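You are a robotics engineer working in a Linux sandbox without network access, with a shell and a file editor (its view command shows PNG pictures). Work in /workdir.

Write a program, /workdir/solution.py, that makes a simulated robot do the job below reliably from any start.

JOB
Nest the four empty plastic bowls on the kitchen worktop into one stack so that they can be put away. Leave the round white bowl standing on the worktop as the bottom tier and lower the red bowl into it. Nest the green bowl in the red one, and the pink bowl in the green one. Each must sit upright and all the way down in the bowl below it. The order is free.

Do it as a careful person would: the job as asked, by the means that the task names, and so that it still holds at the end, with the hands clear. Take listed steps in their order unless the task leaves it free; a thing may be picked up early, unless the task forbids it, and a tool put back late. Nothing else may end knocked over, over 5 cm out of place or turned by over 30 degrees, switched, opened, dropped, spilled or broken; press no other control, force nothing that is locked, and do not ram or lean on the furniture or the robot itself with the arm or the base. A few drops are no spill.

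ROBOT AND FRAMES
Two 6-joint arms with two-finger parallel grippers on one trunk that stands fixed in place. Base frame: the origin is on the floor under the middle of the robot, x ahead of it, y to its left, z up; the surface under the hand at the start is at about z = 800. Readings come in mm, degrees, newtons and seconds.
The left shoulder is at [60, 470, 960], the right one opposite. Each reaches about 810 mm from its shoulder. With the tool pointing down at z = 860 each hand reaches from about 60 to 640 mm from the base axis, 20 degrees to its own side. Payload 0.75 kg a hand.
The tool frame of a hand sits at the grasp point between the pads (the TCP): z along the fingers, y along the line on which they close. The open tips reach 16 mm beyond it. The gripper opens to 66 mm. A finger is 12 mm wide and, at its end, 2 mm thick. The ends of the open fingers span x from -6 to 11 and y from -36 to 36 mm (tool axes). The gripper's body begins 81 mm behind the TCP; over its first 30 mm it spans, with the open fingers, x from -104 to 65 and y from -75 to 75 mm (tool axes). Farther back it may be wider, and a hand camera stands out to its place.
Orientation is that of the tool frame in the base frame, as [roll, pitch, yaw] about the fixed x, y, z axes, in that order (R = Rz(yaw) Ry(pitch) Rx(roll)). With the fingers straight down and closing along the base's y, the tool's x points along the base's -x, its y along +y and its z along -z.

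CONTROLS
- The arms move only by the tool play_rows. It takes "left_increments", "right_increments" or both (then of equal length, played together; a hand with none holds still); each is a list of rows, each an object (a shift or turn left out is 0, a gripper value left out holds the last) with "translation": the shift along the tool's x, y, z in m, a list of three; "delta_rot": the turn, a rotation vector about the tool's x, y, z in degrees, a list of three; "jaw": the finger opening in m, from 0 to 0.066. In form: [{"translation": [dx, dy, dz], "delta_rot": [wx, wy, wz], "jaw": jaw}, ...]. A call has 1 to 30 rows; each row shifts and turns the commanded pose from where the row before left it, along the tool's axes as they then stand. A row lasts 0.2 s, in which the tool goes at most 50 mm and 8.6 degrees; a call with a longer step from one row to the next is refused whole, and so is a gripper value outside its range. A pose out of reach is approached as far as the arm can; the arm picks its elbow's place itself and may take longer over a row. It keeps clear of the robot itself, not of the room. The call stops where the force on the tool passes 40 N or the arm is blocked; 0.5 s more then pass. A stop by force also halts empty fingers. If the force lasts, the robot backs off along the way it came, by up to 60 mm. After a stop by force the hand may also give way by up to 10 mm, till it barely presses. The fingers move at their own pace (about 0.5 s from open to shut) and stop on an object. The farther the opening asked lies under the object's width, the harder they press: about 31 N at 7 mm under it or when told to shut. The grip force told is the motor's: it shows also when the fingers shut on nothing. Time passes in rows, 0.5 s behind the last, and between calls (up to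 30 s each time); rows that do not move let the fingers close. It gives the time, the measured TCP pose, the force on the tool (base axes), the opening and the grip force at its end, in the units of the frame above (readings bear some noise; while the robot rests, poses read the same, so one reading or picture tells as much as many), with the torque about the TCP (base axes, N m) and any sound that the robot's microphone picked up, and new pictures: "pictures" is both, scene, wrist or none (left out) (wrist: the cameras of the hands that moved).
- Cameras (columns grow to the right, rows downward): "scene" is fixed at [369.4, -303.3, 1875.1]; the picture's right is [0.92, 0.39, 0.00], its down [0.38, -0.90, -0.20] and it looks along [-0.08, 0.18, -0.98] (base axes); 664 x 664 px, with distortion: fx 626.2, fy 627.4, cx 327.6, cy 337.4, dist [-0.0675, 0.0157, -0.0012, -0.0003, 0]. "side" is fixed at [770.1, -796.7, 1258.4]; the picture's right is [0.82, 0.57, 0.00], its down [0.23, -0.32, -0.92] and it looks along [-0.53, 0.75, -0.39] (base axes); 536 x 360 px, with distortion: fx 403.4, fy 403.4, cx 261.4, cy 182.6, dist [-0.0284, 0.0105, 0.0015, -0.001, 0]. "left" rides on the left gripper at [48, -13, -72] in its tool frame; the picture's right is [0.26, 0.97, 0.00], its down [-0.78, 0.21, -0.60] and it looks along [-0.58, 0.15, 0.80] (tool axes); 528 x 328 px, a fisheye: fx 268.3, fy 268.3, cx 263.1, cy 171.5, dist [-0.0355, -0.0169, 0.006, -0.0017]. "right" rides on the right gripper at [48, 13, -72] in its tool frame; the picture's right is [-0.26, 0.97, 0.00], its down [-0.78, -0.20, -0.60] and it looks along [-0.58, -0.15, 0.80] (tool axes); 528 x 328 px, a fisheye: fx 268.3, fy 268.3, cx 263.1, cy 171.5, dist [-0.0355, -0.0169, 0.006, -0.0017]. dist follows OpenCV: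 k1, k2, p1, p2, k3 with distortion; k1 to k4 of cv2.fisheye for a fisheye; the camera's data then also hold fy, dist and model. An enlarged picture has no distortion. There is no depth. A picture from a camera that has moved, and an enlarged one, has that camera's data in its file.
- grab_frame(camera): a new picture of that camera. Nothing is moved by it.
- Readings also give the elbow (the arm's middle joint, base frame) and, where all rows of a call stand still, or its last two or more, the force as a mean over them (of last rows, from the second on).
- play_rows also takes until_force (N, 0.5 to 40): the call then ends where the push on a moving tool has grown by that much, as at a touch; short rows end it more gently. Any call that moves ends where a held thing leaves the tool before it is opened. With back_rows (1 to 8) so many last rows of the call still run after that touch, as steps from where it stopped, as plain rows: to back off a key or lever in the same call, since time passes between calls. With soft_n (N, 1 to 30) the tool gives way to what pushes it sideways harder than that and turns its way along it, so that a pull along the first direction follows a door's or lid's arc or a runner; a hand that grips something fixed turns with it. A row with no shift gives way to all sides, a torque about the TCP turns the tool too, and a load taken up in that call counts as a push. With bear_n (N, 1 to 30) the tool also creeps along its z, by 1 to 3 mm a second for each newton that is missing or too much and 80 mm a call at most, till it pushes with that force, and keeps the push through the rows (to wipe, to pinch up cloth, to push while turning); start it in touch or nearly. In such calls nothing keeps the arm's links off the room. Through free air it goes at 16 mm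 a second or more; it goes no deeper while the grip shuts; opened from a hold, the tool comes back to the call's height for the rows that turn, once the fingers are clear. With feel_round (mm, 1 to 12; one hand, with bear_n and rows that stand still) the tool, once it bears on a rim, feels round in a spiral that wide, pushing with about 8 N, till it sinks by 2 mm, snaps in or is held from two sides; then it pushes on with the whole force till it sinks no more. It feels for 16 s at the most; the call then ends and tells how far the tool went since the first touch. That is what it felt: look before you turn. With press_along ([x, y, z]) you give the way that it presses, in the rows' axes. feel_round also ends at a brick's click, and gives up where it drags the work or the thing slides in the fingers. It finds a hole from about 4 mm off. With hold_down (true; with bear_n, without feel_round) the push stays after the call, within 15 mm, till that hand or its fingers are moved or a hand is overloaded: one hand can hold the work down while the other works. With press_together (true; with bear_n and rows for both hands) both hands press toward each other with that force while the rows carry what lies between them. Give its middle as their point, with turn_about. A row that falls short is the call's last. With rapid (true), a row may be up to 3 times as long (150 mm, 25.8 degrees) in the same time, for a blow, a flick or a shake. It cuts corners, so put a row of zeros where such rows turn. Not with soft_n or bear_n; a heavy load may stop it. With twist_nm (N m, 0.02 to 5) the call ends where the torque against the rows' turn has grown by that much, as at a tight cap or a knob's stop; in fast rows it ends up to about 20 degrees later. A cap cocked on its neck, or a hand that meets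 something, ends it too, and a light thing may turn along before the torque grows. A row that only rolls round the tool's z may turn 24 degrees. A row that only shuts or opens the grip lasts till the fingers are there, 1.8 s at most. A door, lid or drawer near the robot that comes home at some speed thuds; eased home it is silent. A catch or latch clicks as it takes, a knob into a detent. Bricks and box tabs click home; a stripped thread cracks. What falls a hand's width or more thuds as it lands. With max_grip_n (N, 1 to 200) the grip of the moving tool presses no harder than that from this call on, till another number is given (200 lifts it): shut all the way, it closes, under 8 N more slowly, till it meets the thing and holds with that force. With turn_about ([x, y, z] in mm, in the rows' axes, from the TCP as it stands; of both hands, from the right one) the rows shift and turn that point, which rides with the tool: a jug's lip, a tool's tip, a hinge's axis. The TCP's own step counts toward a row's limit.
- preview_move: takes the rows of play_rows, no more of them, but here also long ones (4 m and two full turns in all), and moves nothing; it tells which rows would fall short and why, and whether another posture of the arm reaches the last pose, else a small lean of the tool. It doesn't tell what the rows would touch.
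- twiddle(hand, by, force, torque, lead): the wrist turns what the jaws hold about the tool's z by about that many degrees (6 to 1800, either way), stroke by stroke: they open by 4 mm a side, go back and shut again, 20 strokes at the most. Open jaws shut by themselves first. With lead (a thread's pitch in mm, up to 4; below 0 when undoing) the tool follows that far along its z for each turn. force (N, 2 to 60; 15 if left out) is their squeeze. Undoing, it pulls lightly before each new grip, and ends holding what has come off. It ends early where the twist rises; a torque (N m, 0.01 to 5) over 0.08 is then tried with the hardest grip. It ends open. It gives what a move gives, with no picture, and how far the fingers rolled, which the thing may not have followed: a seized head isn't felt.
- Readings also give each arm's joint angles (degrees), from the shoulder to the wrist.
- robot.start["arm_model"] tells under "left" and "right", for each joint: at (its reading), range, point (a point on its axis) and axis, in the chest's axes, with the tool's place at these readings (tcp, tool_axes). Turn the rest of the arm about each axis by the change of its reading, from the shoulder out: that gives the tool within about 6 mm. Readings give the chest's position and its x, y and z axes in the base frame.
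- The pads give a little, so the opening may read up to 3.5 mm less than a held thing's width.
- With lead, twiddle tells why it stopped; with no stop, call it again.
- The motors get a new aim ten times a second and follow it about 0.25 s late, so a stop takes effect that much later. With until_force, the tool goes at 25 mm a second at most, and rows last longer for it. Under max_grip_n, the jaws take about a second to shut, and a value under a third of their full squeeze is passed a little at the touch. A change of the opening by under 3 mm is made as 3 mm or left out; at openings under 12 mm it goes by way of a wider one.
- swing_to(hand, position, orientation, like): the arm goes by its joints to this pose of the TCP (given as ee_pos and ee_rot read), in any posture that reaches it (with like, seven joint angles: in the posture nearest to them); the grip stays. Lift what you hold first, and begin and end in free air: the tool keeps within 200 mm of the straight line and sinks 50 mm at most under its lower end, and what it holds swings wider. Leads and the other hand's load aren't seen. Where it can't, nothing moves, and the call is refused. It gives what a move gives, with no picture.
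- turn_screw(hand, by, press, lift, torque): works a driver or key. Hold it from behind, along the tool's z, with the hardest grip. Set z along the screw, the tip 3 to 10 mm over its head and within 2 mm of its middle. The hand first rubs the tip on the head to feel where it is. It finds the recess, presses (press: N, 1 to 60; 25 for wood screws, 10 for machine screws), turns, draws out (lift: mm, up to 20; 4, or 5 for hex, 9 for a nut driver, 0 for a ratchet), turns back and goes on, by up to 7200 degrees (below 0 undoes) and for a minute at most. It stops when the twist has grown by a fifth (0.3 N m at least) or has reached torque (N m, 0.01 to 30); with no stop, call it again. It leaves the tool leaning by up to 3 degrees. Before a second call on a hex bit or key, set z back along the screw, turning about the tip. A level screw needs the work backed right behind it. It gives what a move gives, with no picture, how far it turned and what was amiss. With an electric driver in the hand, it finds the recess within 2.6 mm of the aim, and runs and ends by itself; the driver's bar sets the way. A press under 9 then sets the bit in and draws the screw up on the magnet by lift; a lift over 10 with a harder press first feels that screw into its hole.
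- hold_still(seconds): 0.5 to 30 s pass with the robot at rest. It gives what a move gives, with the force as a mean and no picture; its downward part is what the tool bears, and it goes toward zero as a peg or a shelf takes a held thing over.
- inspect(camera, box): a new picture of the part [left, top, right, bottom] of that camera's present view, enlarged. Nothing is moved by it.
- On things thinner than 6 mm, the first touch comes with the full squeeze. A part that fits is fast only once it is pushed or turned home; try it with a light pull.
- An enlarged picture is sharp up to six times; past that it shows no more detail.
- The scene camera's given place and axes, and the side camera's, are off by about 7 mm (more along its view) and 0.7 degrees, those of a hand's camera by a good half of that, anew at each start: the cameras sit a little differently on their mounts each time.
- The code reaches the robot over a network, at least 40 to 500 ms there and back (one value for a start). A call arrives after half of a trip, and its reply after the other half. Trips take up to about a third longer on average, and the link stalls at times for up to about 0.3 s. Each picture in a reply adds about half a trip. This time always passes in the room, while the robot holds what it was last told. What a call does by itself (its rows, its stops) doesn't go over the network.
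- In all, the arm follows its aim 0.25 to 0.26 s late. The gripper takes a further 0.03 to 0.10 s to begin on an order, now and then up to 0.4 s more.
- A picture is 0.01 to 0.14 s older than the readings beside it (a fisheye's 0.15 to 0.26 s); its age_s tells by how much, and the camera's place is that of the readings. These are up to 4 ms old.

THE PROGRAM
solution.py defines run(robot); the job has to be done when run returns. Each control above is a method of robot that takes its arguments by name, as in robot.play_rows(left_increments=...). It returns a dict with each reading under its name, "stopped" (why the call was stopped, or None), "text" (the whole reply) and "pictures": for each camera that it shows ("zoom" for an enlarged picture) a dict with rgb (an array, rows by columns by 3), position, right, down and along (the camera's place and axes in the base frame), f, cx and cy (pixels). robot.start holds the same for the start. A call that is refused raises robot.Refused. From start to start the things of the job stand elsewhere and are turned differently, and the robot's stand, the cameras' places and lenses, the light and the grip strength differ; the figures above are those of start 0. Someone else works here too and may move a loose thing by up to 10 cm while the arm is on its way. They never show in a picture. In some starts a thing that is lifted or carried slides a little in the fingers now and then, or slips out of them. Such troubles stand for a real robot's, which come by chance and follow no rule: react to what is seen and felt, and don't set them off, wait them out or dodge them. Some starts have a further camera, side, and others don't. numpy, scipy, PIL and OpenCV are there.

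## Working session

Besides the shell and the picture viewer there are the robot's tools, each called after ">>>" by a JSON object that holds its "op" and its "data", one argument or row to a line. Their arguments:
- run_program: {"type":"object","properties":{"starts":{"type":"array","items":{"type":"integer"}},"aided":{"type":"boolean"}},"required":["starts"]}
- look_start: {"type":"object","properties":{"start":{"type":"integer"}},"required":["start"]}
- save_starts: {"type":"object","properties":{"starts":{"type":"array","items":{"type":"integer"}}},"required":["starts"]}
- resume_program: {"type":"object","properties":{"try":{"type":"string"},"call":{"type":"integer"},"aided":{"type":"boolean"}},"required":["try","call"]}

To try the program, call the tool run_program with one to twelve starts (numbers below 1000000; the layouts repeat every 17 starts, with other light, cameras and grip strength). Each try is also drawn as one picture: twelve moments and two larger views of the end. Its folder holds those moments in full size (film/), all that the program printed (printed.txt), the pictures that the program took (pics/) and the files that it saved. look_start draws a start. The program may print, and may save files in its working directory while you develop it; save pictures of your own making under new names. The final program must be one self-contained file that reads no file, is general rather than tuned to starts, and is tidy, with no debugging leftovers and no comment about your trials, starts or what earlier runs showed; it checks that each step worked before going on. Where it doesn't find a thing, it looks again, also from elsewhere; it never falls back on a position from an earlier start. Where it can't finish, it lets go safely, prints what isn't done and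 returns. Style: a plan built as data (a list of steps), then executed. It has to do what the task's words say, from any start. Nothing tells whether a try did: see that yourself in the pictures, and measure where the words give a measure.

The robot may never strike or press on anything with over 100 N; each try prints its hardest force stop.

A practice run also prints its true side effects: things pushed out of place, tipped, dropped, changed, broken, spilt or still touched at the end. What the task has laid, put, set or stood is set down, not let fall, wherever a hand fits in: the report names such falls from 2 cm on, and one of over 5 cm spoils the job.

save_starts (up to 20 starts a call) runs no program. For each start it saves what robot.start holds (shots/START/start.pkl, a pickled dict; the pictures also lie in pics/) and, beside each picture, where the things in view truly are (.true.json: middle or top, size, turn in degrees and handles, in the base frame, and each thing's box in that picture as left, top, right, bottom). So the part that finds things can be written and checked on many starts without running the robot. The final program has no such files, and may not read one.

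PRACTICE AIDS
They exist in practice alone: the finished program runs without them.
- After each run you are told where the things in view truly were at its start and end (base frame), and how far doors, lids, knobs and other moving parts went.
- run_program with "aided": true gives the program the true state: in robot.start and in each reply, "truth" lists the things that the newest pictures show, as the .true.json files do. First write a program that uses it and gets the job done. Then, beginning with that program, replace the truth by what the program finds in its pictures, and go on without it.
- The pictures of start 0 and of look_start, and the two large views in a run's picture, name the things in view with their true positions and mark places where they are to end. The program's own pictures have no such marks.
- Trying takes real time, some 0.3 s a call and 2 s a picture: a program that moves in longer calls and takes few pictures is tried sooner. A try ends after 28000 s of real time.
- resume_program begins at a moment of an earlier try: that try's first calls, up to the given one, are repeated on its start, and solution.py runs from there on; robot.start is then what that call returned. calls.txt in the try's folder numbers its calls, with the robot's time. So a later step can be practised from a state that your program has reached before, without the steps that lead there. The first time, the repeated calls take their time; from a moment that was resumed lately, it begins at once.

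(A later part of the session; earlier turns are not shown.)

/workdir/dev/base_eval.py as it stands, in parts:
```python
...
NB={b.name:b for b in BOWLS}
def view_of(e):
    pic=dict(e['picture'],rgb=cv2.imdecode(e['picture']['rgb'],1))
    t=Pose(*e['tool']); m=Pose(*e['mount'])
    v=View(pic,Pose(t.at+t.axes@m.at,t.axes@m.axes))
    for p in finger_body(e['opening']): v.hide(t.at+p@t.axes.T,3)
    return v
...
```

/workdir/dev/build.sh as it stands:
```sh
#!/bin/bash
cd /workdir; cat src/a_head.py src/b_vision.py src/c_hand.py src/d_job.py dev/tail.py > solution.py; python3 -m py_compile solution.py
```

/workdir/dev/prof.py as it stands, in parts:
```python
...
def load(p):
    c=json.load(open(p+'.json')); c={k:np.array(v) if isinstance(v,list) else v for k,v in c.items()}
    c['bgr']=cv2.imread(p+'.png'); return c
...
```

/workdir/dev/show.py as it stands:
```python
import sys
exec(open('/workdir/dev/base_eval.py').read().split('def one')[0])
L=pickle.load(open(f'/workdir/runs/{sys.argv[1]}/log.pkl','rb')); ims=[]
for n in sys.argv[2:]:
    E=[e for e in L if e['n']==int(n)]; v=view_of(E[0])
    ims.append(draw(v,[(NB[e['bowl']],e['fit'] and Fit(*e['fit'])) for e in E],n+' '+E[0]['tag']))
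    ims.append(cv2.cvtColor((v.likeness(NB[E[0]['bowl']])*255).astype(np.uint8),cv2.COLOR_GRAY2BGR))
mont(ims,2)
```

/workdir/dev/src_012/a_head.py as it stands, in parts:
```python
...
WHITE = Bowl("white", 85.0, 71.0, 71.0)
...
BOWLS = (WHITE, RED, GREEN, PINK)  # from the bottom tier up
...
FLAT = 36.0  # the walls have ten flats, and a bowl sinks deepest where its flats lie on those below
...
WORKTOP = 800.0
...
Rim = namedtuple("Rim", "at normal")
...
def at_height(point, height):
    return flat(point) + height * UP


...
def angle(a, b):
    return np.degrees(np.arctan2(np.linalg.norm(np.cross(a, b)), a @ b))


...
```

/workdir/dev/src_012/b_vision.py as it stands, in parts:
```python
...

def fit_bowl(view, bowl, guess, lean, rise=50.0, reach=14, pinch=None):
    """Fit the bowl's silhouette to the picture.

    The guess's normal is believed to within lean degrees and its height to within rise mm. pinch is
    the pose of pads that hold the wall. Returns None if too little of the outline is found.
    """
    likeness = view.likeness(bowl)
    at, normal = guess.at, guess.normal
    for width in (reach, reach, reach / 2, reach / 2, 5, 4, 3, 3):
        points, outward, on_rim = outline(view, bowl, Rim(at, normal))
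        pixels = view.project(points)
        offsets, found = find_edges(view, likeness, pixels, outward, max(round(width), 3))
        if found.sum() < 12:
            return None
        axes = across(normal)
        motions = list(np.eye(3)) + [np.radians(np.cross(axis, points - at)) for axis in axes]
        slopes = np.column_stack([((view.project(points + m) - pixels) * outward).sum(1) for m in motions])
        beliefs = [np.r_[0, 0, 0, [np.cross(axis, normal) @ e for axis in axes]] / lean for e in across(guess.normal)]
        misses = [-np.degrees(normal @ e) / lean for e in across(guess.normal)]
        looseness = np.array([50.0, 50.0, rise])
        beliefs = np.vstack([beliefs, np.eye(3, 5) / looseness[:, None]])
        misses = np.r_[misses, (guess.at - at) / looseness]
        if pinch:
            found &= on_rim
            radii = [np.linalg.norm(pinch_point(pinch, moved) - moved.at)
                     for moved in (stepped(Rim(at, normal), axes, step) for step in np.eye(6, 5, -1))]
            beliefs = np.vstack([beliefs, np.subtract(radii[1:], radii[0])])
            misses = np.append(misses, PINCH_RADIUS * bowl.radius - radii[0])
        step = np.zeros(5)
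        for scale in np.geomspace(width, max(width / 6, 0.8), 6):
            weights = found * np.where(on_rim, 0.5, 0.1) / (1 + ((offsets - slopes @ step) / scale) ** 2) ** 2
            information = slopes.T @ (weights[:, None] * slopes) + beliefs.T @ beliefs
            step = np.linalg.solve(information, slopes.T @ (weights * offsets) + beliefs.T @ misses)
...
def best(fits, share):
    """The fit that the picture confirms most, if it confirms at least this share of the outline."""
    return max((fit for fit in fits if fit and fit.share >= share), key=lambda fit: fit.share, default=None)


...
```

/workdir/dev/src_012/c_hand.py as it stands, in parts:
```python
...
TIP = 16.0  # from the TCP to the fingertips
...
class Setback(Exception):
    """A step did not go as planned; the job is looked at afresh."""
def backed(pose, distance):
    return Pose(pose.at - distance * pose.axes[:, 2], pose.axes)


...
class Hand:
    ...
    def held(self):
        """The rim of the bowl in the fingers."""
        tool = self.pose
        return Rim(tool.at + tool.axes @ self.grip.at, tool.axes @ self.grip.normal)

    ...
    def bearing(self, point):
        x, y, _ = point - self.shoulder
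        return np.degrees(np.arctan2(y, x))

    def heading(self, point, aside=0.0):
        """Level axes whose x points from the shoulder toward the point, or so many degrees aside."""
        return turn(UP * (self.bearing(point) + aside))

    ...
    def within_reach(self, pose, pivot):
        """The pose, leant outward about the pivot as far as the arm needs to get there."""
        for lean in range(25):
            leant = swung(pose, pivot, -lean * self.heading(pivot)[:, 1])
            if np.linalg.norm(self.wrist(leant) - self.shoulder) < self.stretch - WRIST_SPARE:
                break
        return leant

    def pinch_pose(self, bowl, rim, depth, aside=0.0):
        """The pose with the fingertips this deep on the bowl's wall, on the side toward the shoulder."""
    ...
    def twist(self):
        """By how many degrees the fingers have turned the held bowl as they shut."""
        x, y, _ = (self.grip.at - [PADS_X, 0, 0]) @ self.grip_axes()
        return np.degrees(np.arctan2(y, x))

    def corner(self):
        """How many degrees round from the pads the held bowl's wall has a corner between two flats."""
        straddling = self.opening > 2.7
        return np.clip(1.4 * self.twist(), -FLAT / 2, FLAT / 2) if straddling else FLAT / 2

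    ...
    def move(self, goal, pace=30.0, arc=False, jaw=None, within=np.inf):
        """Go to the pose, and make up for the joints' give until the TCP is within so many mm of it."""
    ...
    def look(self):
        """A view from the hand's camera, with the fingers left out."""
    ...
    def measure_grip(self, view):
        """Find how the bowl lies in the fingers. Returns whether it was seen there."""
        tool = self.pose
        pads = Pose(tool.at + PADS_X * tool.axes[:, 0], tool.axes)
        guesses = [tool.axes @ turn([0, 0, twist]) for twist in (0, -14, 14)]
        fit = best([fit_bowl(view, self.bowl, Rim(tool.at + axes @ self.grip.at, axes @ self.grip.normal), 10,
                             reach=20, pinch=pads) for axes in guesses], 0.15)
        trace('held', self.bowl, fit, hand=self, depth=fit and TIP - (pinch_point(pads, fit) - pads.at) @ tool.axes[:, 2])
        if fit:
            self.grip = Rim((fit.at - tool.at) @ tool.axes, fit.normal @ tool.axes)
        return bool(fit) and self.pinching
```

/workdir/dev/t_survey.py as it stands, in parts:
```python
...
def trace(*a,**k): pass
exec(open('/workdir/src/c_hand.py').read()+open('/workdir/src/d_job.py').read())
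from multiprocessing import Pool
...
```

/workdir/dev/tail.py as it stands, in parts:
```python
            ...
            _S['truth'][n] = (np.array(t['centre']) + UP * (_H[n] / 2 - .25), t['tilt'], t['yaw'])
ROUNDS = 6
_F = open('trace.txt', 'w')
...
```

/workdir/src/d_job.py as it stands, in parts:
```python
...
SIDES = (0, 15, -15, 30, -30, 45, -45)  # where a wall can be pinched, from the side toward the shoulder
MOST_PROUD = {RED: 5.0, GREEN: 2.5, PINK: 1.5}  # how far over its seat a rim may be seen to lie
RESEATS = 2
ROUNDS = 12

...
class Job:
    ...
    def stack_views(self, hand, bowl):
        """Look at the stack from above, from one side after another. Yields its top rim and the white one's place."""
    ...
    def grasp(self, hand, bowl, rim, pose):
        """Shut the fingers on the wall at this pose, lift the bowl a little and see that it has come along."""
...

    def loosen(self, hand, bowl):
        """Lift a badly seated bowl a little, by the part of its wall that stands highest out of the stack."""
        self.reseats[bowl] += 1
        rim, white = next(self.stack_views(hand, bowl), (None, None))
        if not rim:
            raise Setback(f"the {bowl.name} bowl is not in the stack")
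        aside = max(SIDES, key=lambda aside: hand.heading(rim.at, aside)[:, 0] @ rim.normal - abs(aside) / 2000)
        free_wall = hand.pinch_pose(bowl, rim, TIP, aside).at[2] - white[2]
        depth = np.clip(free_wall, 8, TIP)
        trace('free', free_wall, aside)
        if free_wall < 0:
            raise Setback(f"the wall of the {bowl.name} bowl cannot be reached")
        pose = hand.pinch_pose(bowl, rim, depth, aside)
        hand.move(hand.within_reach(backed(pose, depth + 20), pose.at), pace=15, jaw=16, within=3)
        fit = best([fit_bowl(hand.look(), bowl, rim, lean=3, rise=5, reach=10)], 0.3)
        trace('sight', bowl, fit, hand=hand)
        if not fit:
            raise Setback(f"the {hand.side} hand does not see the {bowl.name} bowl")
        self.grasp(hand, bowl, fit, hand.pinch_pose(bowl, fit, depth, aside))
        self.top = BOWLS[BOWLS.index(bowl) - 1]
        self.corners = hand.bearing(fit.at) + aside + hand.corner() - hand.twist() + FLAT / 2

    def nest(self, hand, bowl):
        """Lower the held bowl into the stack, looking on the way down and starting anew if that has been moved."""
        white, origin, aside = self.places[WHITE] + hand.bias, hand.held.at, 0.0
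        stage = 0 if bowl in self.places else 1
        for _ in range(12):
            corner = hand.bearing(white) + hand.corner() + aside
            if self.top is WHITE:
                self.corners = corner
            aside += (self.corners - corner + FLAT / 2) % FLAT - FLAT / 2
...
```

```bash
cd /workdir && python3 dev/rel.py pink 011 012 013 | cut -c1-130
```

```text
011_start1   l dep   32 w 2.2 h  16 rad    1 tan   -2 t2 mis   3 | open z882 t3 lo t1 | end z878 t0 mis   0
011_start2   r dep   32 w 2.1 h  13 rad    2 tan   -1 t1 mis   1 | open z882 t3 lo t2 | end z881 t4 mis   0
011_start3   r dep   12 w 2.2 h   2 rad   -1 tan   -1 t0 mis   2 | open z878 t0 lo t0 | end z878 t0 mis   0
011_start4   r dep   26 w 3.8 h  12 rad   -1 tan   -2 t1 mis  -8 | open z886 t1 lo t2 | end z878 t0 mis   0
011_start5   l dep   28 w 2.1 h   9 rad   -1 tan   -1 t0 mis  -2 | open z883 t1 lo t2 | end z878 t0 mis   0
011_start7   l dep   24 w 2.1 h   5 rad    1 tan   -2 t1 mis   1 | open z883 t2 lo t3 | end z878 t0 mis   0
011_start8   l dep   28 w 3.6 h   9 rad    1 tan    0 t0 mis   2 | open z886 t1 lo t2 | end z878 t0 mis   0
011_start11  l dep   20 w 2.2 h   8 rad   -2 tan   -1 t0 mis   6 | open z881 t2 lo t3 | end z878 t0 mis   0
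011_start12  r dep   30 w 4.1 h  14 rad   -0 tan   -2 t2 mis   1 | open z885 t2 lo t2 | end z878 t0 mis   0
011_start13  r dep   24 w 2.1 h   9 rad   -1 tan   -2 t1 mis  -3 | open z882 t2 lo t3 | end z878 t0 mis   0
011_start13  r dep    1 w 2.1 h   7 rad   -1 tan   -0 t2 mis  14 | open z885 t2 lo t0 | end z885 t2 mis  14
011_start14  l dep   29 w 4.3 h  14 rad    4 tan   -1 t0 mis   6 | open z889 t6 lo t5 | end z878 t0 mis   0
011_start39  l dep   28 w 2.1 h  12 rad   -2 tan   -2 t0 mis   2 | open z882 t3 lo t3 | end z878 t0 mis   0
012_start15  r dep   27 w 2.1 h  12 rad   -2 tan    2 t0 mis  17 | open z886 t2 lo t2 | end z885 t2 mis  16
012_start15  r dep   19 w 2.8 h   3 rad    1 tan    1 t1 mis   0 | open z882 t3 lo t4 | end z878 t0 mis   0
012_start16  l dep   28 w 2.3 h  11 rad    0 tan   -1 t1 mis  14 | open z886 t3 lo t3 | end z886 t7 mis  14
012_start16  r dep   22 w 4.2 h   8 rad    1 tan    0 t1 mis  -7 | open z886 t1 lo t1 | end z878 t0 mis   0
012_start18  l dep   30 w 2.3 h  13 rad    1 tan   -1 t0 mis  16 | open z885 t1 lo t1 | end z885 t2 mis  15
012_start19  r dep   28 w 2.2 h  13 rad   -3 tan   -0 t1 mis -18 | open z886 t2 lo t3 | end z886 t4 mis -18
012_start19  r dep   18 w 3.9 h   4 rad    2 tan   -0 t2 mis   0 | open z882 t2 lo t3 | end z878 t0 mis   0
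012_start20  r dep   22 w 2.3 h   7 rad    1 tan   -1 t1 mis -13 | open z885 t2 lo t2 | end z883 t1 mis -11
012_start22  l dep   22 w 2.0 h   8 rad   -1 tan   -1 t0 mis  12 | open z887 t4 lo t4 | end z884 t3 mis  10
012_start25  l dep   29 w 4.2 h  14 rad    2 tan   -2 t0 mis -17 | open z890 t4 lo t1 | end z887 t8 mis -14
012_start27  l dep   25 w 2.0 h  10 rad    2 tan   -1 t0 mis  12 | open z885 t2 lo t1 | end z884 t2 mis  12
012_start30  r dep   39 w 3.8 h  15 rad    5 tan   -4 t3 mis   9 | open z890 t12 lo t2 | end z887 t14 mis   8
012_start30  r dep   23 w 2.3 h   7 rad    1 tan   -1 t2 mis -14 | open z885 t2 lo t1 | end z884 t0 mis -13
012_start30  r dep   16 w 2.3 h   2 rad    1 tan    0 t2 mis   0 | open z878 t0 lo t0 | end z878 t0 mis   0
012_start31  l dep   24 w 4.0 h  10 rad    1 tan   -2 t1 mis -18 | open z889 t3 lo t2 | end z886 t6 mis -14
012_start31  r dep   19 w 2.2 h   8 rad   -4 tan   -1 t1 mis   0 | open z878 t0 lo t0 | end z878 t0 mis   0
012_start33  l dep    8 w 2.1 h   8 rad   -1 tan   -1 t1 mis  17 | open z885 t1 lo t0 | end z885 t1 mis  17
012_start33  r dep   20 w 3.1 h   6 rad   -1 tan    2 t4 mis   1 | open z878 t1 lo t1 | end z878 t0 mis   0
012_start38  r dep   28 w 4.2 h  15 rad   -1 tan   -1 t1 mis  15 | open z893 t2 lo t3 | end z890 t10 mis  12
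012_start38  r dep   16 w 2.2 h   6 rad   -0 tan   -2 t1 mis   2 | open z878 t0 lo t0 | end z878 t0 mis   0
013_start18  l dep   27 w 2.3 h  10 rad   -0 tan   -2 t0 mis  16 | open z886 t1 lo t2 | end z885 t3 mis  16
013_start18  r dep   15 w 3.4 h   3 rad    0 tan    0 t1 mis  -3 | open z878 t0 lo t0 | end z878 t0 mis   0
013_start20  r dep   28 w 2.3 h  12 rad   -1 tan   -0 t0 mis -12 | open z885 t1 lo t2 | end z884 t2 mis -10
013_start20  r dep   10 w 3.0 h   6 rad    1 tan    0 t2 mis -10 | open z884 t2 lo t0 | end z884 t2 mis -10
013_start20  r dep    6 w 2.3 h   3 rad    0 tan    0 t1 mis   4 | open z881 t1 lo t0 | end z878 t0 mis   0
013_start22  l dep    4 w 2.0 h   8 rad    1 tan   -1 t1 mis  14 | open z884 t1 lo t0 | end z884 t1 mis  14
013_start22  r dep    8 w 2.0 h   5 rad    1 tan    1 t1 mis  -1 | open z878 t0 lo t0 | end z878 t0 mis   0
013_start25  l dep   31 w 4.2 h  14 rad    1 tan   -3 t1 mis  17 | open z889 t5 lo t0 | end z887 t8 mis  17
013_start25  r dep   18 w 2.6 h   6 rad   -2 tan   -1 t1 mis  -4 | open z878 t0 lo t0 | end z878 t0 mis   0
013_start27  l dep   31 w 2.0 h  15 rad    2 tan    1 t1 mis  12 | open z885 t2 lo t0 | end z885 t4 mis  11
013_start27  r dep   21 w 4.3 h   8 rad   -1 tan   -1 t0 mis  -8 | open z885 t2 lo t4 | end z878 t0 mis   0
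013_start35  l dep   27 w 2.2 h  10 rad   -2 tan    0 t1 mis  15 | open z886 t2 lo t3 | end z886 t6 mis  15
013_start35  r dep   11 w 2.2 h -12 rad -144 tan -127 t2 mis   8 | open z861 t0 lo t0 | end z861 t0 mis   8
013_start35  r dep   32 w 2.2 h  14 rad    3 tan    1 t2 mis -12 | open z887 t5 lo t2 | end z884 t4 mis  -9
013_start35  r dep   13 w 2.2 h   5 rad    0 tan    0 t2 mis  10 | open z883 t2 lo t0 | end z883 t2 mis  10
013_start36  r dep   26 w 2.2 h   9 rad   -2 tan    1 t1 mis -17 | open z887 t2 lo t3 | end z886 t4 mis -18
013_start36  r dep   18 w 3.2 h   3 rad   -1 tan    1 t2 mis   3 | open z878 t0 lo t0 | end z878 t0 mis   0
013_start37  r dep   24 w 2.2 h   7 rad   -0 tan    1 t2 mis -13 | open z886 t1 lo t2 | end z884 t2 mis -13
013_start37  r dep   16 w 4.0 h   4 rad   -0 tan    1 t2 mis   5 | open z878 t0 lo t0 | end z878 t0 mis   0
013_start40  l dep   31 w 2.2 h  16 rad    2 tan   -3 t1 mis -17 | open z890 t2 lo t1 | end z890 t8 mis -14
013_start40  r dep   23 w 2.2 h  11 rad    3 tan    1 t3 mis  10 | open z889 t4 lo t3 | end z880 t0 mis   0
013_start41  l dep   25 w 2.2 h  10 rad    0 tan   -1 t2 mis  17 | open z886 t3 lo t3 | end z885 t1 mis  16
013_start41  r dep   14 w 3.2 h   0 rad    0 tan    0 t0 mis   1 | open z878 t0 lo t0 | end z878 t0 mis   0
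013_start43  l dep   28 w 2.2 h  11 rad    1 tan    1 t1 mis  15 | open z890 t2 lo t3 | end z886 t8 mis  12
013_start43  r dep   14 w 2.3 h -17 rad -136 tan -137 t1 mis   9 | open z861 t0 lo t0 | end z861 t0 mis  10
013_start43  r dep   34 w 2.2 h  14 rad    4 tan    1 t2 mis -10 | open z886 t5 lo t1 | end z878 t0 mis   0
013_start44  r dep   25 w 2.4 h  11 rad   -0 tan    1 t2 mis  17 | open z888 t2 lo t2 | end z888 t10 mis  16
013_start44  r dep   13 w 2.1 h   9 rad    1 tan    1 t3 mis  -5 | open z878 t0 lo t0 | end z878 t0 mis   0
```

```bash
cd /workdir && for s in 35 43; do grep -v "  mv " runs/013_start$s/trace.txt | cut -c1-210 | awk '/STEP     loosen/{f=1} f' | head -22; echo; done; grep -v "  mv " runs/013_start20/trace.txt | cut -c1-210 | awk '/STEP     loosen/{f=1} f' | head -30
```

```text
[ 79 122.0] STEP     loosen right pink None
[ 81 124.9] after    r pink  sh 0.88/0.93 at [ 402.9 -105.   884. ] n [ 2.5 -4.3] err [ 3.9 -7.  -2.2] tilt 6
[ 81 124.9] after    r white sh 0.47/0.49 at [ 403.3 -106.3  871.5] n [0.2 0.1] err [ 2.3 -5.3  0.3] tilt 0 rel [-0.4  1.3 12.5] true [-2.  3. 15.]
[ 81 124.9] free     15.524223872099356 -45
[ 84 130.2] sight    r pink  sh 0.45/0.49 at [ 401.6 -104.1  885.1] n [ 6.6 -2.8] err [ 2.6 -6.1 -1.1] tilt 6
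[ 84 130.2] before shut [-1.1 -2.1 30.1]
[ 87 134.8] shut     2.2 | r[403 -89 863]t0y-108 w[404 -89 871]t0y-81 g[403 -89 864]t0y-68 p[401 -90 886]t5y-89
[ 89 136.3] held     r pink  sh 0.29/0.53 at [402.5 -93.6 899.9] n [4.9 3.2] err [ 2.5 -2.6 -3.3] tilt 6 depth 11.7 tool [ -8.  -61.4  27.5] [ -5.7 -19.2] w 2.2
[ 89 136.3] STEP     nest right pink None
[ 89 136.3] aside    -2.443174385973329 18.0
[ 92 141.4] held     r pink  sh 0.23/0.54 at [ 401.9 -104.6  901.7] n [-0.4 -0.4] err [ 2.9 -2.6 -2.6] tilt 1 depth 10.6 tool [ -8.  -61.6  28.1] [ -5.9 -18.8] w 2.2
[ 92 141.4] base     r white None
[ 92 141.4] base     r green None
[ 93 143.6] lifted    | r[402 -92 863]t0y-108 w[402 -92 871]t0y-80 g[402 -93 864]t0y-68 p[ 399 -105  957]t2y-42
[ 95 144.7] refind   None
[ 95 144.7] SETBACK  the stack is not in sight | r[402 -92 863]t0y-108 w[402 -92 871]t0y-80 g[402 -93 864]t0y-68 p[401 -92 963]t2y-41
[ 97 147.9] held     r pink  sh 0.26/0.53 at [ 398.9 -284.6  958.1] n [ 0.2 -0.2] err [ 2.9 -2.6 -3.2] tilt 2 depth 10.6 tool [ -8.  -61.5  28.5] [ -6.  -19.1] w 2.2
[ 99 151.1] held     r pink  sh 0.28/0.53 at [ 401.9 -287.6  887.1] n [ 0.7 -0.4] err [ 2.9 -3.6 -2.1] tilt 3 depth 11.3 tool [ -8.1 -61.3  28.1] [ -5.7 -19.4] w 2.2
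[100 153.3] release   | r[402 -92 863]t0y-108 w[402 -92 871]t0y-80 g[402 -93 864]t0y-68 p[ 400 -285  866]t2y-60
[101 154.8] opened    | r[402 -92 863]t0y-108 w[402 -92 871]t0y-80 g[402 -93 864]t0y-68 p[ 398 -285  861]t0y-60
[102 156.9] out       | r[402 -92 863]t0y-108 w[402 -92 871]t0y-80 g[402 -93 864]t0y-68 p[ 398 -285  861]t0y-60
[104 159.6] found    None pink (array([ 397.2, -286.3,  861.6]), np.float64(0.98))

[ 83 140.7] STEP     loosen right pink None
[ 85 144.1] after    r pink  sh 0.84/0.89 at [ 448.6 -101.7  883.5] n [ 3.7 -7.3] err [ 1.6 -6.7 -2.8] tilt 8
[ 85 144.1] after    r white sh 0.54/0.57 at [ 449.2 -103.7  870.4] n [ 0.2 -0.2] err [-0.8 -4.7 -0.9] tilt 0 rel [-0.6  2.  13.1] true [-3.  4. 15.]
[ 85 144.1] free     17.996445491537088 -45
[ 88 149.6] sight    r pink  sh 0.42/0.60 at [ 449.8 -109.2  883.1] n [ 4.9 -4.5] err [  2.8 -14.2  -3.2] tilt 8
[ 88 149.6] before shut [ 5.  -1.2 33.8]
[ 91 154.7] shut     2.3 | r[451 -87 863]t0y104 w[451 -88 871]t0y-82 g[450 -87 864]t0y-74 p[448 -88 887]t4y-94
[ 93 156.2] held     r pink  sh 0.30/0.55 at [450.  -99.1 899.9] n [4.1 1.6] err [  3.  -10.1  -4.3] tilt 4 depth 15.2 tool [ -7.1 -61.4  24.5] [ -5.7 -19.7] w 2.3
[ 93 156.2] STEP     nest right pink None
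[ 93 156.2] aside    -2.3632538458450725 18.0
[ 96 161.6] held     r pink  sh 0.28/0.55 at [ 449.  -102.4  899.8] n [-0.  -0.4] err [ 2.  -6.4 -0.5] tilt 2 depth 14.6 tool [ -7.2 -61.4  25. ] [ -5.8 -19.6] w 2.3
[ 96 161.6] base     r white None
[ 96 161.6] base     r green None
[ 97 163.9] lifted    | r[450 -88 863]t0y104 w[451 -88 871]t0y-82 g[450 -88 864]t0y-74 p[447 -99 951]t3y-48
[ 99 165.1] refind   None
[ 99 165.1] SETBACK  the stack is not in sight | r[450 -88 863]t0y104 w[451 -88 871]t0y-82 g[450 -88 864]t0y-74 p[450 -95 959]t2y-47
[101 168.4] held     r pink  sh 0.25/0.50 at [ 445.2 -282.5  957.2] n [2.4 1.2] err [-1.8 -2.5  2.9] tilt 3 depth 21.2 tool [ -9.  -60.1  21. ] [ -5.9 -21.8] w 2.3
[104 173.1] held     r pink  sh 0.27/0.55 at [ 452.3 -285.1  878.5] n [-1.9 -1.2] err [ 1.3 -4.1 -0.8] tilt 0 depth 14.3 tool [ -7.2 -61.4  25.3] [ -5.9 -19.7] w 2.3
[105 175.2] release   | r[450 -88 863]t0y104 w[451 -88 871]t0y-82 g[450 -88 864]t0y-74 p[ 448 -281  861]t1y-65
[106 176.8] opened    | r[450 -88 863]t0y104 w[451 -88 871]t0y-82 g[450 -88 864]t0y-74 p[ 447 -282  861]t0y-64
[107 178.8] out       | r[450 -88 863]t0y104 w[451 -88 871]t0y-82 g[450 -88 864]t0y-74 p[ 447 -282  861]t0y-64
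[109 181.8] found    None pink (array([ 457.6, -271. ,  861. ]), np.float64(0.98))

[106 184.9] STEP     loosen right pink None
[108 189.2] after    r pink  sh 0.82/0.94 at [ 579.5 -131.9  879.1] n [0.8 0.5] err [ 2.5 -4.9 -5.1] tilt 2
[108 189.2] after    r white sh 0.56/0.62 at [ 581.3 -130.5  867.5] n [-0.   0.1] err [ 2.3 -6.5 -3.7] tilt 0 rel [-1.7 -1.3 11.6] true [-2. -3. 13.]
[108 189.2] free     12.737648297037708 0
[111 193.5] sight    r pink  sh 0.46/0.67 at [ 575.5 -131.5  881.4] n [1.1 2.2] err [-1.5 -4.5 -2.9] tilt 2
[111 193.5] before shut [-3.9  1.3 28. ]
[116 201.5] shut     3.0 | r[ 584 -135  863]t0y-81 w[ 585 -133  871]t0y-114 g[ 584 -136  864]t0y-157 p[ 581 -135  885]t5y130
[118 203.1] held     r pink  sh 0.31/0.45 at [ 581.4 -142.8  895.9] n [ 4.  -2.9] err [ 2.4 -6.8 -3.4] tilt 6 depth 11.6 tool [ 11.7 -61.4  28.4] [  6.1 -19.9] w 3.0
[118 203.1] STEP     nest right pink None
[118 203.1] aside    -7.729641908045522 -14.067752427352122
[121 206.8] held     r pink  sh 0.29/0.45 at [ 582.8 -133.   897.1] n [-0.5 -0.1] err [ 1.8 -6.  -0.1] tilt 2 depth 10.4 tool [ 11.9 -61.5  29.2] [  6.1 -19.7] w 3.0
[121 206.8] base     r white sh 0.17/0.17 at [ 588.4 -138.5  866. ] n [0. 0.] err [ 3.4 -4.5 -5.3] tilt 0 rel [-5.6  5.4 31.1] true [-4.  7. 26.]
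[121 206.8] JUMP     10.65140281733256 | r[ 583 -135  864]t1y-81 w[ 585 -134  871]t0y-115 g[ 583 -135  865]t2y-158 p[ 581 -127  897]t2y119
[121 206.8] aside    -6.518746474482057 -14.312154150687835
[123 210.7] lifted    | r[ 583 -132  863]t0y-80 w[ 585 -134  871]t0y-115 g[ 583 -132  864]t0y-156 p[ 581 -127  955]t1y128
[125 212.1] held     r pink  sh 0.28/0.45 at [ 590.1 -140.5  958. ] n [0.1 0.1] err [ 2.1 -5.5 -1.2] tilt 2 depth 10.9 tool [ 11.5 -61.5  29.1] [  5.8 -20. ] w 3.0
[125 212.1] base     r white sh 0.23/0.23 at [ 589.  -140.4  866.2] n [0. 0.] err [ 4.  -6.4 -5. ] tilt 0 rel [ 1.  -0.1 91.8] true [ 3. -1. 88.]
[125 212.1] aside    -6.951525586978875 -13.69553963608595
[127 215.4] held     r pink  sh 0.29/0.45 at [ 588.6 -141.6  895. ] n [-0.3  0.2] err [ 2.6 -5.6 -1.3] tilt 2 depth 9.8 tool [ 11.5 -61.6  29.9] [  5.7 -19.8] w 3.0
[127 215.4] base     r white sh 0.17/0.18 at [ 588.  -138.1  866.4] n [0. 0.] err [ 3.  -4.1 -4.8] tilt 0 rel [ 0.7 -3.5 28.6] true [ 1. -2. 25.]
[127 215.4] aside    -7.32410849411886 -13.554035832715952
[130 218.9] base     r white sh 0.20/0.36 at [ 586.5 -140.   877.6] n [-0.6  0.1] err [ 1.5 -6.   6.3] tilt 0 rel [2.1 3.3 1.5] true [ 3.  2. 13.]
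[130 218.9] gap      4.0 [ 2.1  3.3 -6. ]
[130 218.9] release   | r[ 587 -133  863]t0y-82 w[ 585 -134  871]t0y-115 g[ 587 -133  864]t0y-159 p[ 588 -132  884]t2y119
[131 220.6] opened    | r[ 587 -133  863]t0y-82 w[ 585 -134  871]t0y-115 g[ 587 -133  864]t0y-159 p[ 588 -132  884]t2y119
[132 222.6] out       | r[ 586 -133  863]t0y-81 w[ 584 -134  871]t0y-115 g[ 587 -133  864]t0y-159 p[ 587 -132  884]t2y119
[132 222.6] STEP     check right pink None
[134 224.6] after    r pink  sh 0.90/0.96 at [ 588.3 -139.5  878.3] n [-1.6 -1.7] err [ 1.3 -7.5 -6. ] tilt 2
[134 224.6] after    r white sh 0.38/0.52 at [ 586.3 -140.4  867.3] n [-0.1 -0. ] err [ 2.3 -6.4 -3.9] tilt 0 rel [ 1.9  0.9 10.9] true [ 3.  2. 13.]
[134 224.6] verdict  False 3.4 2.3
```

```bash
cd /workdir && for d in runs/012_start* runs/013_start*; do python3 - $d <<'EOF'
import sys,re
L=[l for l in open(sys.argv[1]+'/trace.txt').read().split('\n') if '  mv ' not in l]
def st(l): return {k:(list(map(int,p.split())),int(t),int(y)) for k,p,t,y in re.findall(r'(\w)\[([-\d ]+)\]t(\d+)y(-?\d+)',l)}
for i,l in enumerate(L):
    if 'STEP     loosen' in l:
        k=l.split()[-2][0]; lo={'g':'r','p':'g'}[k]
        b=st(L[i-1]); 
        rest=L[i+1:]
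        try:
            j=[n for n,x in enumerate(rest) if '] shut' in x][0]
        except IndexError: continue
        if any('SETBACK' in x for x in rest[:j+2]): continue
        s=st(rest[j]); a=[x for x in rest[j:] if 'aside' in x][0].split()[-2:]
        fr=[x for x in rest if '] free' in x][0].split()[-1]
        r=st([x for x in rest if '] release' in x][0]); o=st([x for x in rest if '] out' in x][0])
        m=lambda s:(s[k][2]-s[lo][2]+18)%36-18
        print(sys.argv[1][5:].ljust(12),k,'side',fr.rjust(3),'corner %5.1f'%float(a[1]),'| before',b[k][2],b[lo][2],'mis',m(b),'t',b[k][1],'| shut d',s[k][2]-b[k][2],s[lo][2]-b[lo][2],'moved',[x-y for x,y in zip(s['w'][0],b['w'][0])][:2],'mis',m(s),'| release d',(r[k][2]-b[k][2]+18)%36-18,r[lo][2]-b[lo][2],'mis',m(r),'| z',o[k][0][2])
EOF
done
```

```text
012_start15  p side   0 corner -13.6 | before 146 -122 mis 16 t 2 | shut d -9 -7 moved [3, -5] mis 14 | release d 16 -4 mis 0 | z 878
012_start16  p side -45 corner  -0.4 | before 74 -12 mis 14 t 7 | shut d -2 0 moved [0, 0] mis 12 | release d 15 0 mis -7 | z 878
012_start19  p side   0 corner  -4.1 | before -105 -123 mis -18 t 4 | shut d -2 -1 moved [0, 0] mis 17 | release d 16 -2 mis 0 | z 878
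012_start30  p side  15 corner  18.0 | before -76 -84 mis 8 t 14 | shut d 2 3 moved [0, 0] mis 7 | release d 17 3 mis -14 | z 884
012_start30  p side   0 corner  18.0 | before -94 -81 mis -13 t 0 | shut d 4 2 moved [-1, 1] mis -11 | release d 17 4 mis 0 | z 878
012_start31  p side -45 corner  18.0 | before 156 -118 mis -14 t 6 | shut d 7 0 moved [0, 6] mis -7 | release d 16 2 mis 0 | z 878
012_start33  p side   0 corner -10.5 | before 77 -12 mis 17 t 1 | shut d -7 -5 moved [5, 0] mis 15 | release d 16 -4 mis 1 | z 878
012_start38  g side -15 corner  18.0 | before 82 -50 mis -12 t 9 | shut d -9 -12 moved [7, -6] mis -9 | release d -18 -13 mis -17 | z 868
012_start38  p side   0 corner  18.0 | before -141 99 mis 12 t 10 | shut d 9 27 moved [-5, 5] mis -6 | release d -18 28 mis 2 | z 878
013_start18  p side -45 corner  10.7 | before -100 -80 mis 16 t 3 | shut d 5 4 moved [3, 5] mis 17 | release d -18 1 mis -3 | z 878
013_start20  p side   0 corner -14.1 | before 140 -138 mis -10 t 2 | shut d -10 -19 moved [6, -9] mis -1 | release d 15 -21 mis -10 | z 884
013_start20  p side   0 corner  18.0 | before 119 -159 mis -10 t 2 | shut d 3 1 moved [0, 0] mis -8 | release d -18 4 mis 4 | z 878
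013_start22  p side   0 corner  18.0 | before -104 -82 mis 14 t 1 | shut d -8 -5 moved [1, 0] mis 11 | release d 16 -5 mis -1 | z 878
013_start25  p side -45 corner  18.0 | before 156 175 mis 17 t 8 | shut d 6 2 moved [1, 5] mis -15 | release d 16 1 mis -4 | z 878
013_start27  p side -45 corner  -0.4 | before -109 -12 mis 11 t 4 | shut d -2 0 moved [0, 0] mis 9 | release d 17 0 mis -8 | z 878
013_start35  p side -45 corner  18.0 | before -99 -78 mis 15 t 6 | shut d 10 10 moved [3, 12] mis 15 | release d 3 10 mis 8 | z 861
013_start35  p side   0 corner  18.0 | before -41 -68 mis -9 t 4 | shut d 1 0 moved [-1, -1] mis -8 | release d -17 0 mis 10 | z 883
013_start36  p side   0 corner -11.8 | before -106 -124 mis -18 t 4 | shut d -8 -4 moved [9, -2] mis 14 | release d 17 -4 mis 3 | z 878
013_start37  p side   0 corner  -3.9 | before 105 -134 mis -13 t 2 | shut d -3 -3 moved [0, 0] mis -13 | release d 17 -1 mis 5 | z 878
013_start40  p side -45 corner  18.0 | before -161 69 mis -14 t 8 | shut d -6 -5 moved [2, -2] mis -15 | release d -16 -4 mis 10 | z 880
013_start41  p side   0 corner -11.5 | before 74 -122 mis 16 t 1 | shut d -8 -6 moved [1, -1] mis 14 | release d 17 -4 mis 1 | z 878
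013_start43  p side -45 corner  18.0 | before -104 -80 mis 12 t 8 | shut d 10 6 moved [1, 11] mis 16 | release d 3 6 mis 9 | z 861
013_start44  p side  15 corner  18.0 | before -104 -12 mis 16 t 10 | shut d -1 0 moved [0, -1] mis 15 | release d 15 0 mis -5 | z 878
```

```bash
cd /workdir && grep -n "" runs/013_start40/trace.txt | sed -n '/free     0.115/,/SETBACK/p' | cut -c1-200; python3 dev/show.py 013_start40 68 71
```

```text
119:[ 68 100.9] free     0.1152515071058815 -30
120:      mv 69 r miss [ 1.1 -3.9 -0.4] q3 108.0 F [-14.2  -3.2  -0.3] w 15.7
121:      mv 70 r miss [-0.8 -0.5 -2.5] q3 108.4 F [ 9.9  0.  -2.6] w 15.7
122:[ 71 104.9] sight    r green sh 0.53/0.76 at [395.5 -85.8 867.5] n [ 2.1 -2.8] err [-2.5 13.2 -2.2] tilt 4
123:[ 71 104.9] before shut [-5.8 -7.3 28.2]
124:      mv 72 r miss [1.  5.2 5.8] q3 106.9 F [-15.3   1.2   7.3] w 15.8
125:      mv 73 r miss [-0.3 -0.3 -1.2] q3 107.5 F [1.7 4.  9. ] w 15.8
126:[ 74 109.3] shut     0.0 | r[423 -94 871]t15y-17 w[425 -93 880]t15y-89 g[420 -94 876]t12y71 p[398 381 861]t0y-117
127:[ 74 109.3] SETBACK  the fingers missed the wall of the green bowl | r[423 -94 871]t15y-17 w[425 -93 880]t15y-89 g[420 -94 876]t12y71 p[398 381 861]t0y-117
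```

View /workdir/pics/m.png

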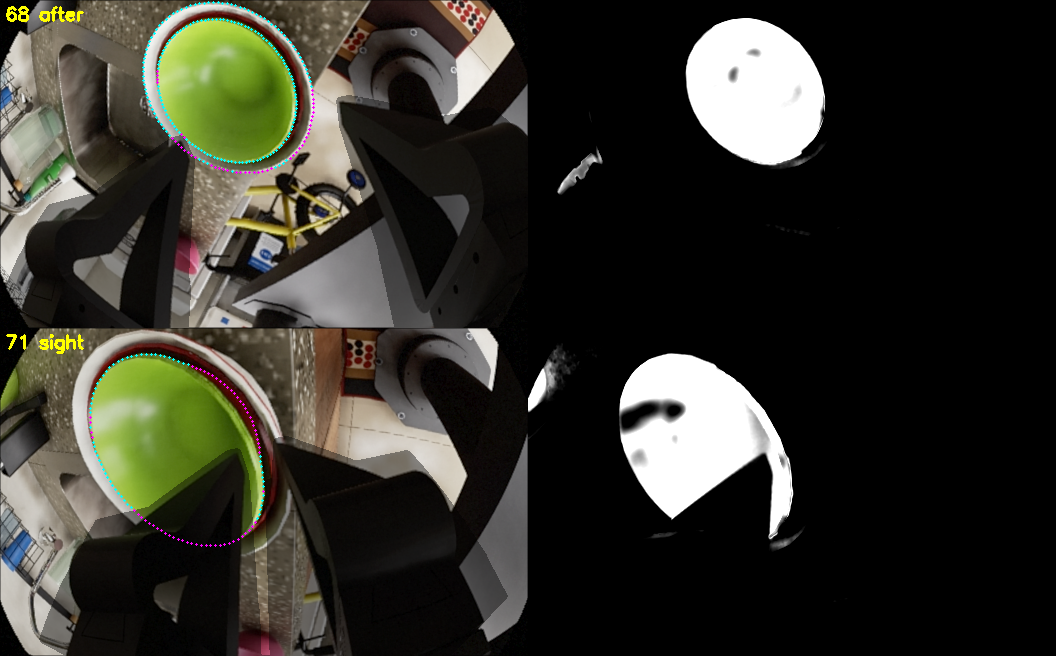

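```bash
cd /workdir && python3 - <<'EOF'
p='src/b_vision.py'; s=open(p).read()
s=s.replace('''def fit_bowl(view, bowl, guess, lean, rise=50.0, reach=14, pinch=None):
    """Fit the bowl's silhouette to the picture.

    The guess's normal is believed to within lean degrees and its height to within rise mm. pinch is
    the pose of pads that hold the wall. Returns None if too little of the outline is found.
    """''','''def fit_bowl(view, bowl, guess, lean, rise=50.0, reach=14, rim_only=False, pinch=None):
    """Fit the bowl's silhouette to the picture, or only its rim where the wall may be covered.

    The guess's normal is believed to within lean degrees and its height to within rise mm. pinch is
    the pose of pads that hold the wall. Returns None if too little of the outline is found.
    """''')
s=s.replace('''        if pinch:
            found &= on_rim
''','''        if rim_only:
            found &= on_rim
        if pinch:
''')
open(p,'w').write(s)
p='src/c_hand.py'; s=open(p).read()
s=s.replace("reach=20, pinch=pads)","reach=20, rim_only=True, pinch=pads)")
open(p,'w').write(s)
EOF
cat > dev/loosen_eval.py <<'EOF'
exec(open('/workdir/dev/base_eval.py').read().split('def one')[0])
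for f in sorted(sum([glob.glob(f'/workdir/runs/{r}_start*/log.pkl') for r in sys.argv[1:]],[])):
    L=pickle.load(open(f,'rb'))
    for i,e in enumerate(L):
        if e['tag']=='sight' and i>1 and L[i-1]['tag']=='after' and L[i-2]['bowl']==e['bowl'] and e['opening']<20:
            b=NB[e['bowl']]; T=e['truth'][b.name][0]; g=L[i-2]['fit']; v=view_of(e)
            a=fit_bowl(v,b,Rim(g[0],g[1]),lean=3,rise=5,reach=10); c=fit_bowl(v,b,Rim(g[0],g[1]),lean=2,rise=3,reach=10,rim_only=True)
            h=L[i+1]; herr=h['fit'][0]-h['truth'][b.name][0] if h['tag']=='held' and h['fit'] else g[0]-T
            print(f.split('/')[-2].ljust(12),b.name[0],'far',g[0]-T-herr,'old',a.at-T-herr,'%.2f'%a.share,'rim',c.at-T-herr,'%.2f'%c.share,'turn %.1f %.1f'%(angle(a.normal,g[1]),angle(c.normal,g[1])))
EOF
python3 dev/loosen_eval.py 012 013
```

```text
012_start15  p far [ 1.5 -0.1 -0.6] old [ 1.1  1.9 -0.8] 0.47 rim [-1.1  0.9  0.7] 0.39 turn 0.5 0.6
012_start16  p far [3.1 2.9 2.6] old [ 4.7 -5.4 -3.8] 0.53 rim [-0.3 -4.2 -0.2] 0.37 turn 3.6 4.6
012_start19  p far [ 3.2 -1.4 -2.5] old [ 3.2  0.1 -2.1] 0.62 rim [ 3.2  0.1 -2.1] 0.52 turn 0.6 0.6
012_start30  p far [-0.6  0.6 -0.6] old [-1.4 -0.5  0.6] 0.43 rim [-1.7 -0.6  0.6] 0.28 turn 0.2 0.2
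012_start30  p far [ 2.5 -1.5 -3.3] old [1.5 0.5 1.3] 0.43 rim [ 4.  -1.4 -3.5] 0.28 turn 3.5 0.4
012_start31  p far [ 2.7 -4.4  0.2] old [ 2.7 -2.1 -2.9] 0.47 rim [-1.7 -1.6  0.2] 0.38 turn 1.2 0.3
012_start33  p far [-1.6  3.7 -2.6] old [ 5.1  4.8 -5.2] 0.42 rim [ 2.3  4.5 -2.8] 0.32 turn 1.0 0.5
012_start38  g far [-1.9  1.  -1.1] old [-0.7  1.7 -0.8] 0.66 rim [-0.6  1.7 -0.8] 0.55 turn 1.0 0.9
012_start38  p far [1.2 0.7 1.8] old [ 2.2 -0.8  1.3] 0.69 rim [ 2.1 -0.8  1.3] 0.57 turn 0.9 0.9
013_start18  p far [ 2.6 -3.1 -0.4] old [ 2.2 -3.  -1.6] 0.54 rim [ 2.2 -3.  -1.6] 0.41 turn 2.7 2.7
013_start20  p far [ 0.2  2.  -1.7] old [-3.9  2.4  0.5] 0.46 rim [-3.9  2.4  0.3] 0.41 turn 1.8 1.7
013_start20  p far [ 0.5 -4.6  0.5] old [-0.4 -1.7  0.4] 0.54 rim [-0.5 -1.7  0.4] 0.47 turn 0.2 0.2
013_start22  p far [-5.6  1.8 -1.3] old [-0.3  0.7  0.3] 0.49 rim [ 0.  -3.2 -0.8] 0.38 turn 3.5 1.4
013_start25  p far [ 0.9 -2.1 -2.3] old [ 3.1 -2.6 -1.9] 0.38 rim [ 3.1 -2.5 -2. ] 0.33 turn 0.5 0.4
013_start27  p far [ 5.8 -3.  -2.1] old [ 4.4 -2.3 -3.2] 0.48 rim [ 2.4 -1.6 -1.6] 0.39 turn 0.9 0.6
013_start35  p far [ 1.4 -4.3  1.1] old [ 0.1 -3.5  2.2] 0.45 rim [-5.1 -5.5  0.9] 0.25 turn 4.4 1.3
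013_start35  p far [ 1.5 -1.5 -3.2] old [-0.7 -2.4 -0.7] 0.36 rim [ 0.2 -1.8 -1.3] 0.33 turn 0.7 0.6
013_start36  p far [ 3.7 -0.1 -1.3] old [ 6.4  4.7 -4.4] 0.44 rim [-2.   1.5  1.1] 0.28 turn 0.7 1.7
013_start37  p far [ 2.9 -1.8 -1.1] old [ 2.3  0.8 -1.5] 0.62 rim [ 2.3  0.8 -1.5] 0.53 turn 0.2 0.2
013_start40  g far [0. 0. 0.] old [4.6 7.8 0.9] 0.53 rim [4.7 7.9 0.8] 0.46 turn 1.6 1.5
013_start40  p far [-7.2 -3.6 -4.9] old [ 4.   3.3 -3.8] 0.48 rim [ 4.   3.3 -3.8] 0.42 turn 1.6 1.5
013_start41  p far [ 2.6 -1.7 -1.5] old [-0.   3.3 -1.8] 0.49 rim [-0.   3.2 -1.8] 0.42 turn 0.5 0.5
013_start43  p far [-1.4  3.4  1.6] old [-0.2 -4.1  1.1] 0.42 rim [-0.3 -4.4  1.1] 0.34 turn 3.1 2.8
013_start44  p far [ 1.1 -5.2  3.1] old [ 0.5 -2.8  2.9] 0.58 rim [ 0.5 -2.8  2.9] 0.46 turn 0.4 0.4
```

```bash
cd /workdir && python3 - <<'EOF'
p='src/d_job.py'; s=open(p).read()
a=s.index('    def loosen('); b=s.index('    def nest(')
s=s[:a]+'''    def loosen(self, hand, bowl):
        """Lift a badly seated bowl a little, by the part of its wall that stands highest out of the stack."""
        self.reseats[bowl] += 1
        rim, white = next(self.stack_views(hand, bowl), (None, None))
        if not rim:
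            raise Setback(f"the {bowl.name} bowl is not in the stack")
        aside = max(SIDES, key=lambda aside: hand.heading(rim.at, aside)[:, 0] @ rim.normal - abs(aside) / 2000)
        free_wall = hand.pinch_pose(bowl, rim, TIP, aside).at[2] - white[2]
        trace('free', free_wall, aside)
        if free_wall < 5:
            self.reseats[bowl] = RESEATS
            raise Setback(f"the {bowl.name} bowl lies too deep in the stack to be pinched again")
        depth = np.clip(free_wall, 10, TIP)
        pose = hand.pinch_pose(bowl, rim, depth, aside)
        hand.move(hand.within_reach(backed(pose, depth + 20), pose.at), pace=15, jaw=16, within=3)
        fit = best([fit_bowl(hand.look(), bowl, rim, lean=2, rise=3, reach=10, rim_only=True)], 0.2)
        trace('sight', bowl, fit, hand=hand)
        if not fit:
            raise Setback(f"the {hand.side} hand does not see the {bowl.name} bowl")
        self.grasp(hand, bowl, fit, hand.pinch_pose(bowl, fit, depth, aside))
        self.top = BOWLS[BOWLS.index(bowl) - 1]
        self.places[WHITE] = at_height(hand.held.at - hand.bias, WORKTOP + WHITE.height)
        # It is put back turned: by half a flat at first, and by less each further time.
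        self.corners = hand.bearing(fit.at) + aside + hand.corner() - hand.twist() + FLAT / (1 + self.reseats[bowl])

'''+s[b:]
s=s.replace("RESEATS = 2\n","RESEATS = 3\n")
open(p,'w').write(s)
EOF
sed -i 's/^ROUNDS = 6$//' dev/tail.py; dev/build.sh && echo built
```

```text
built
```

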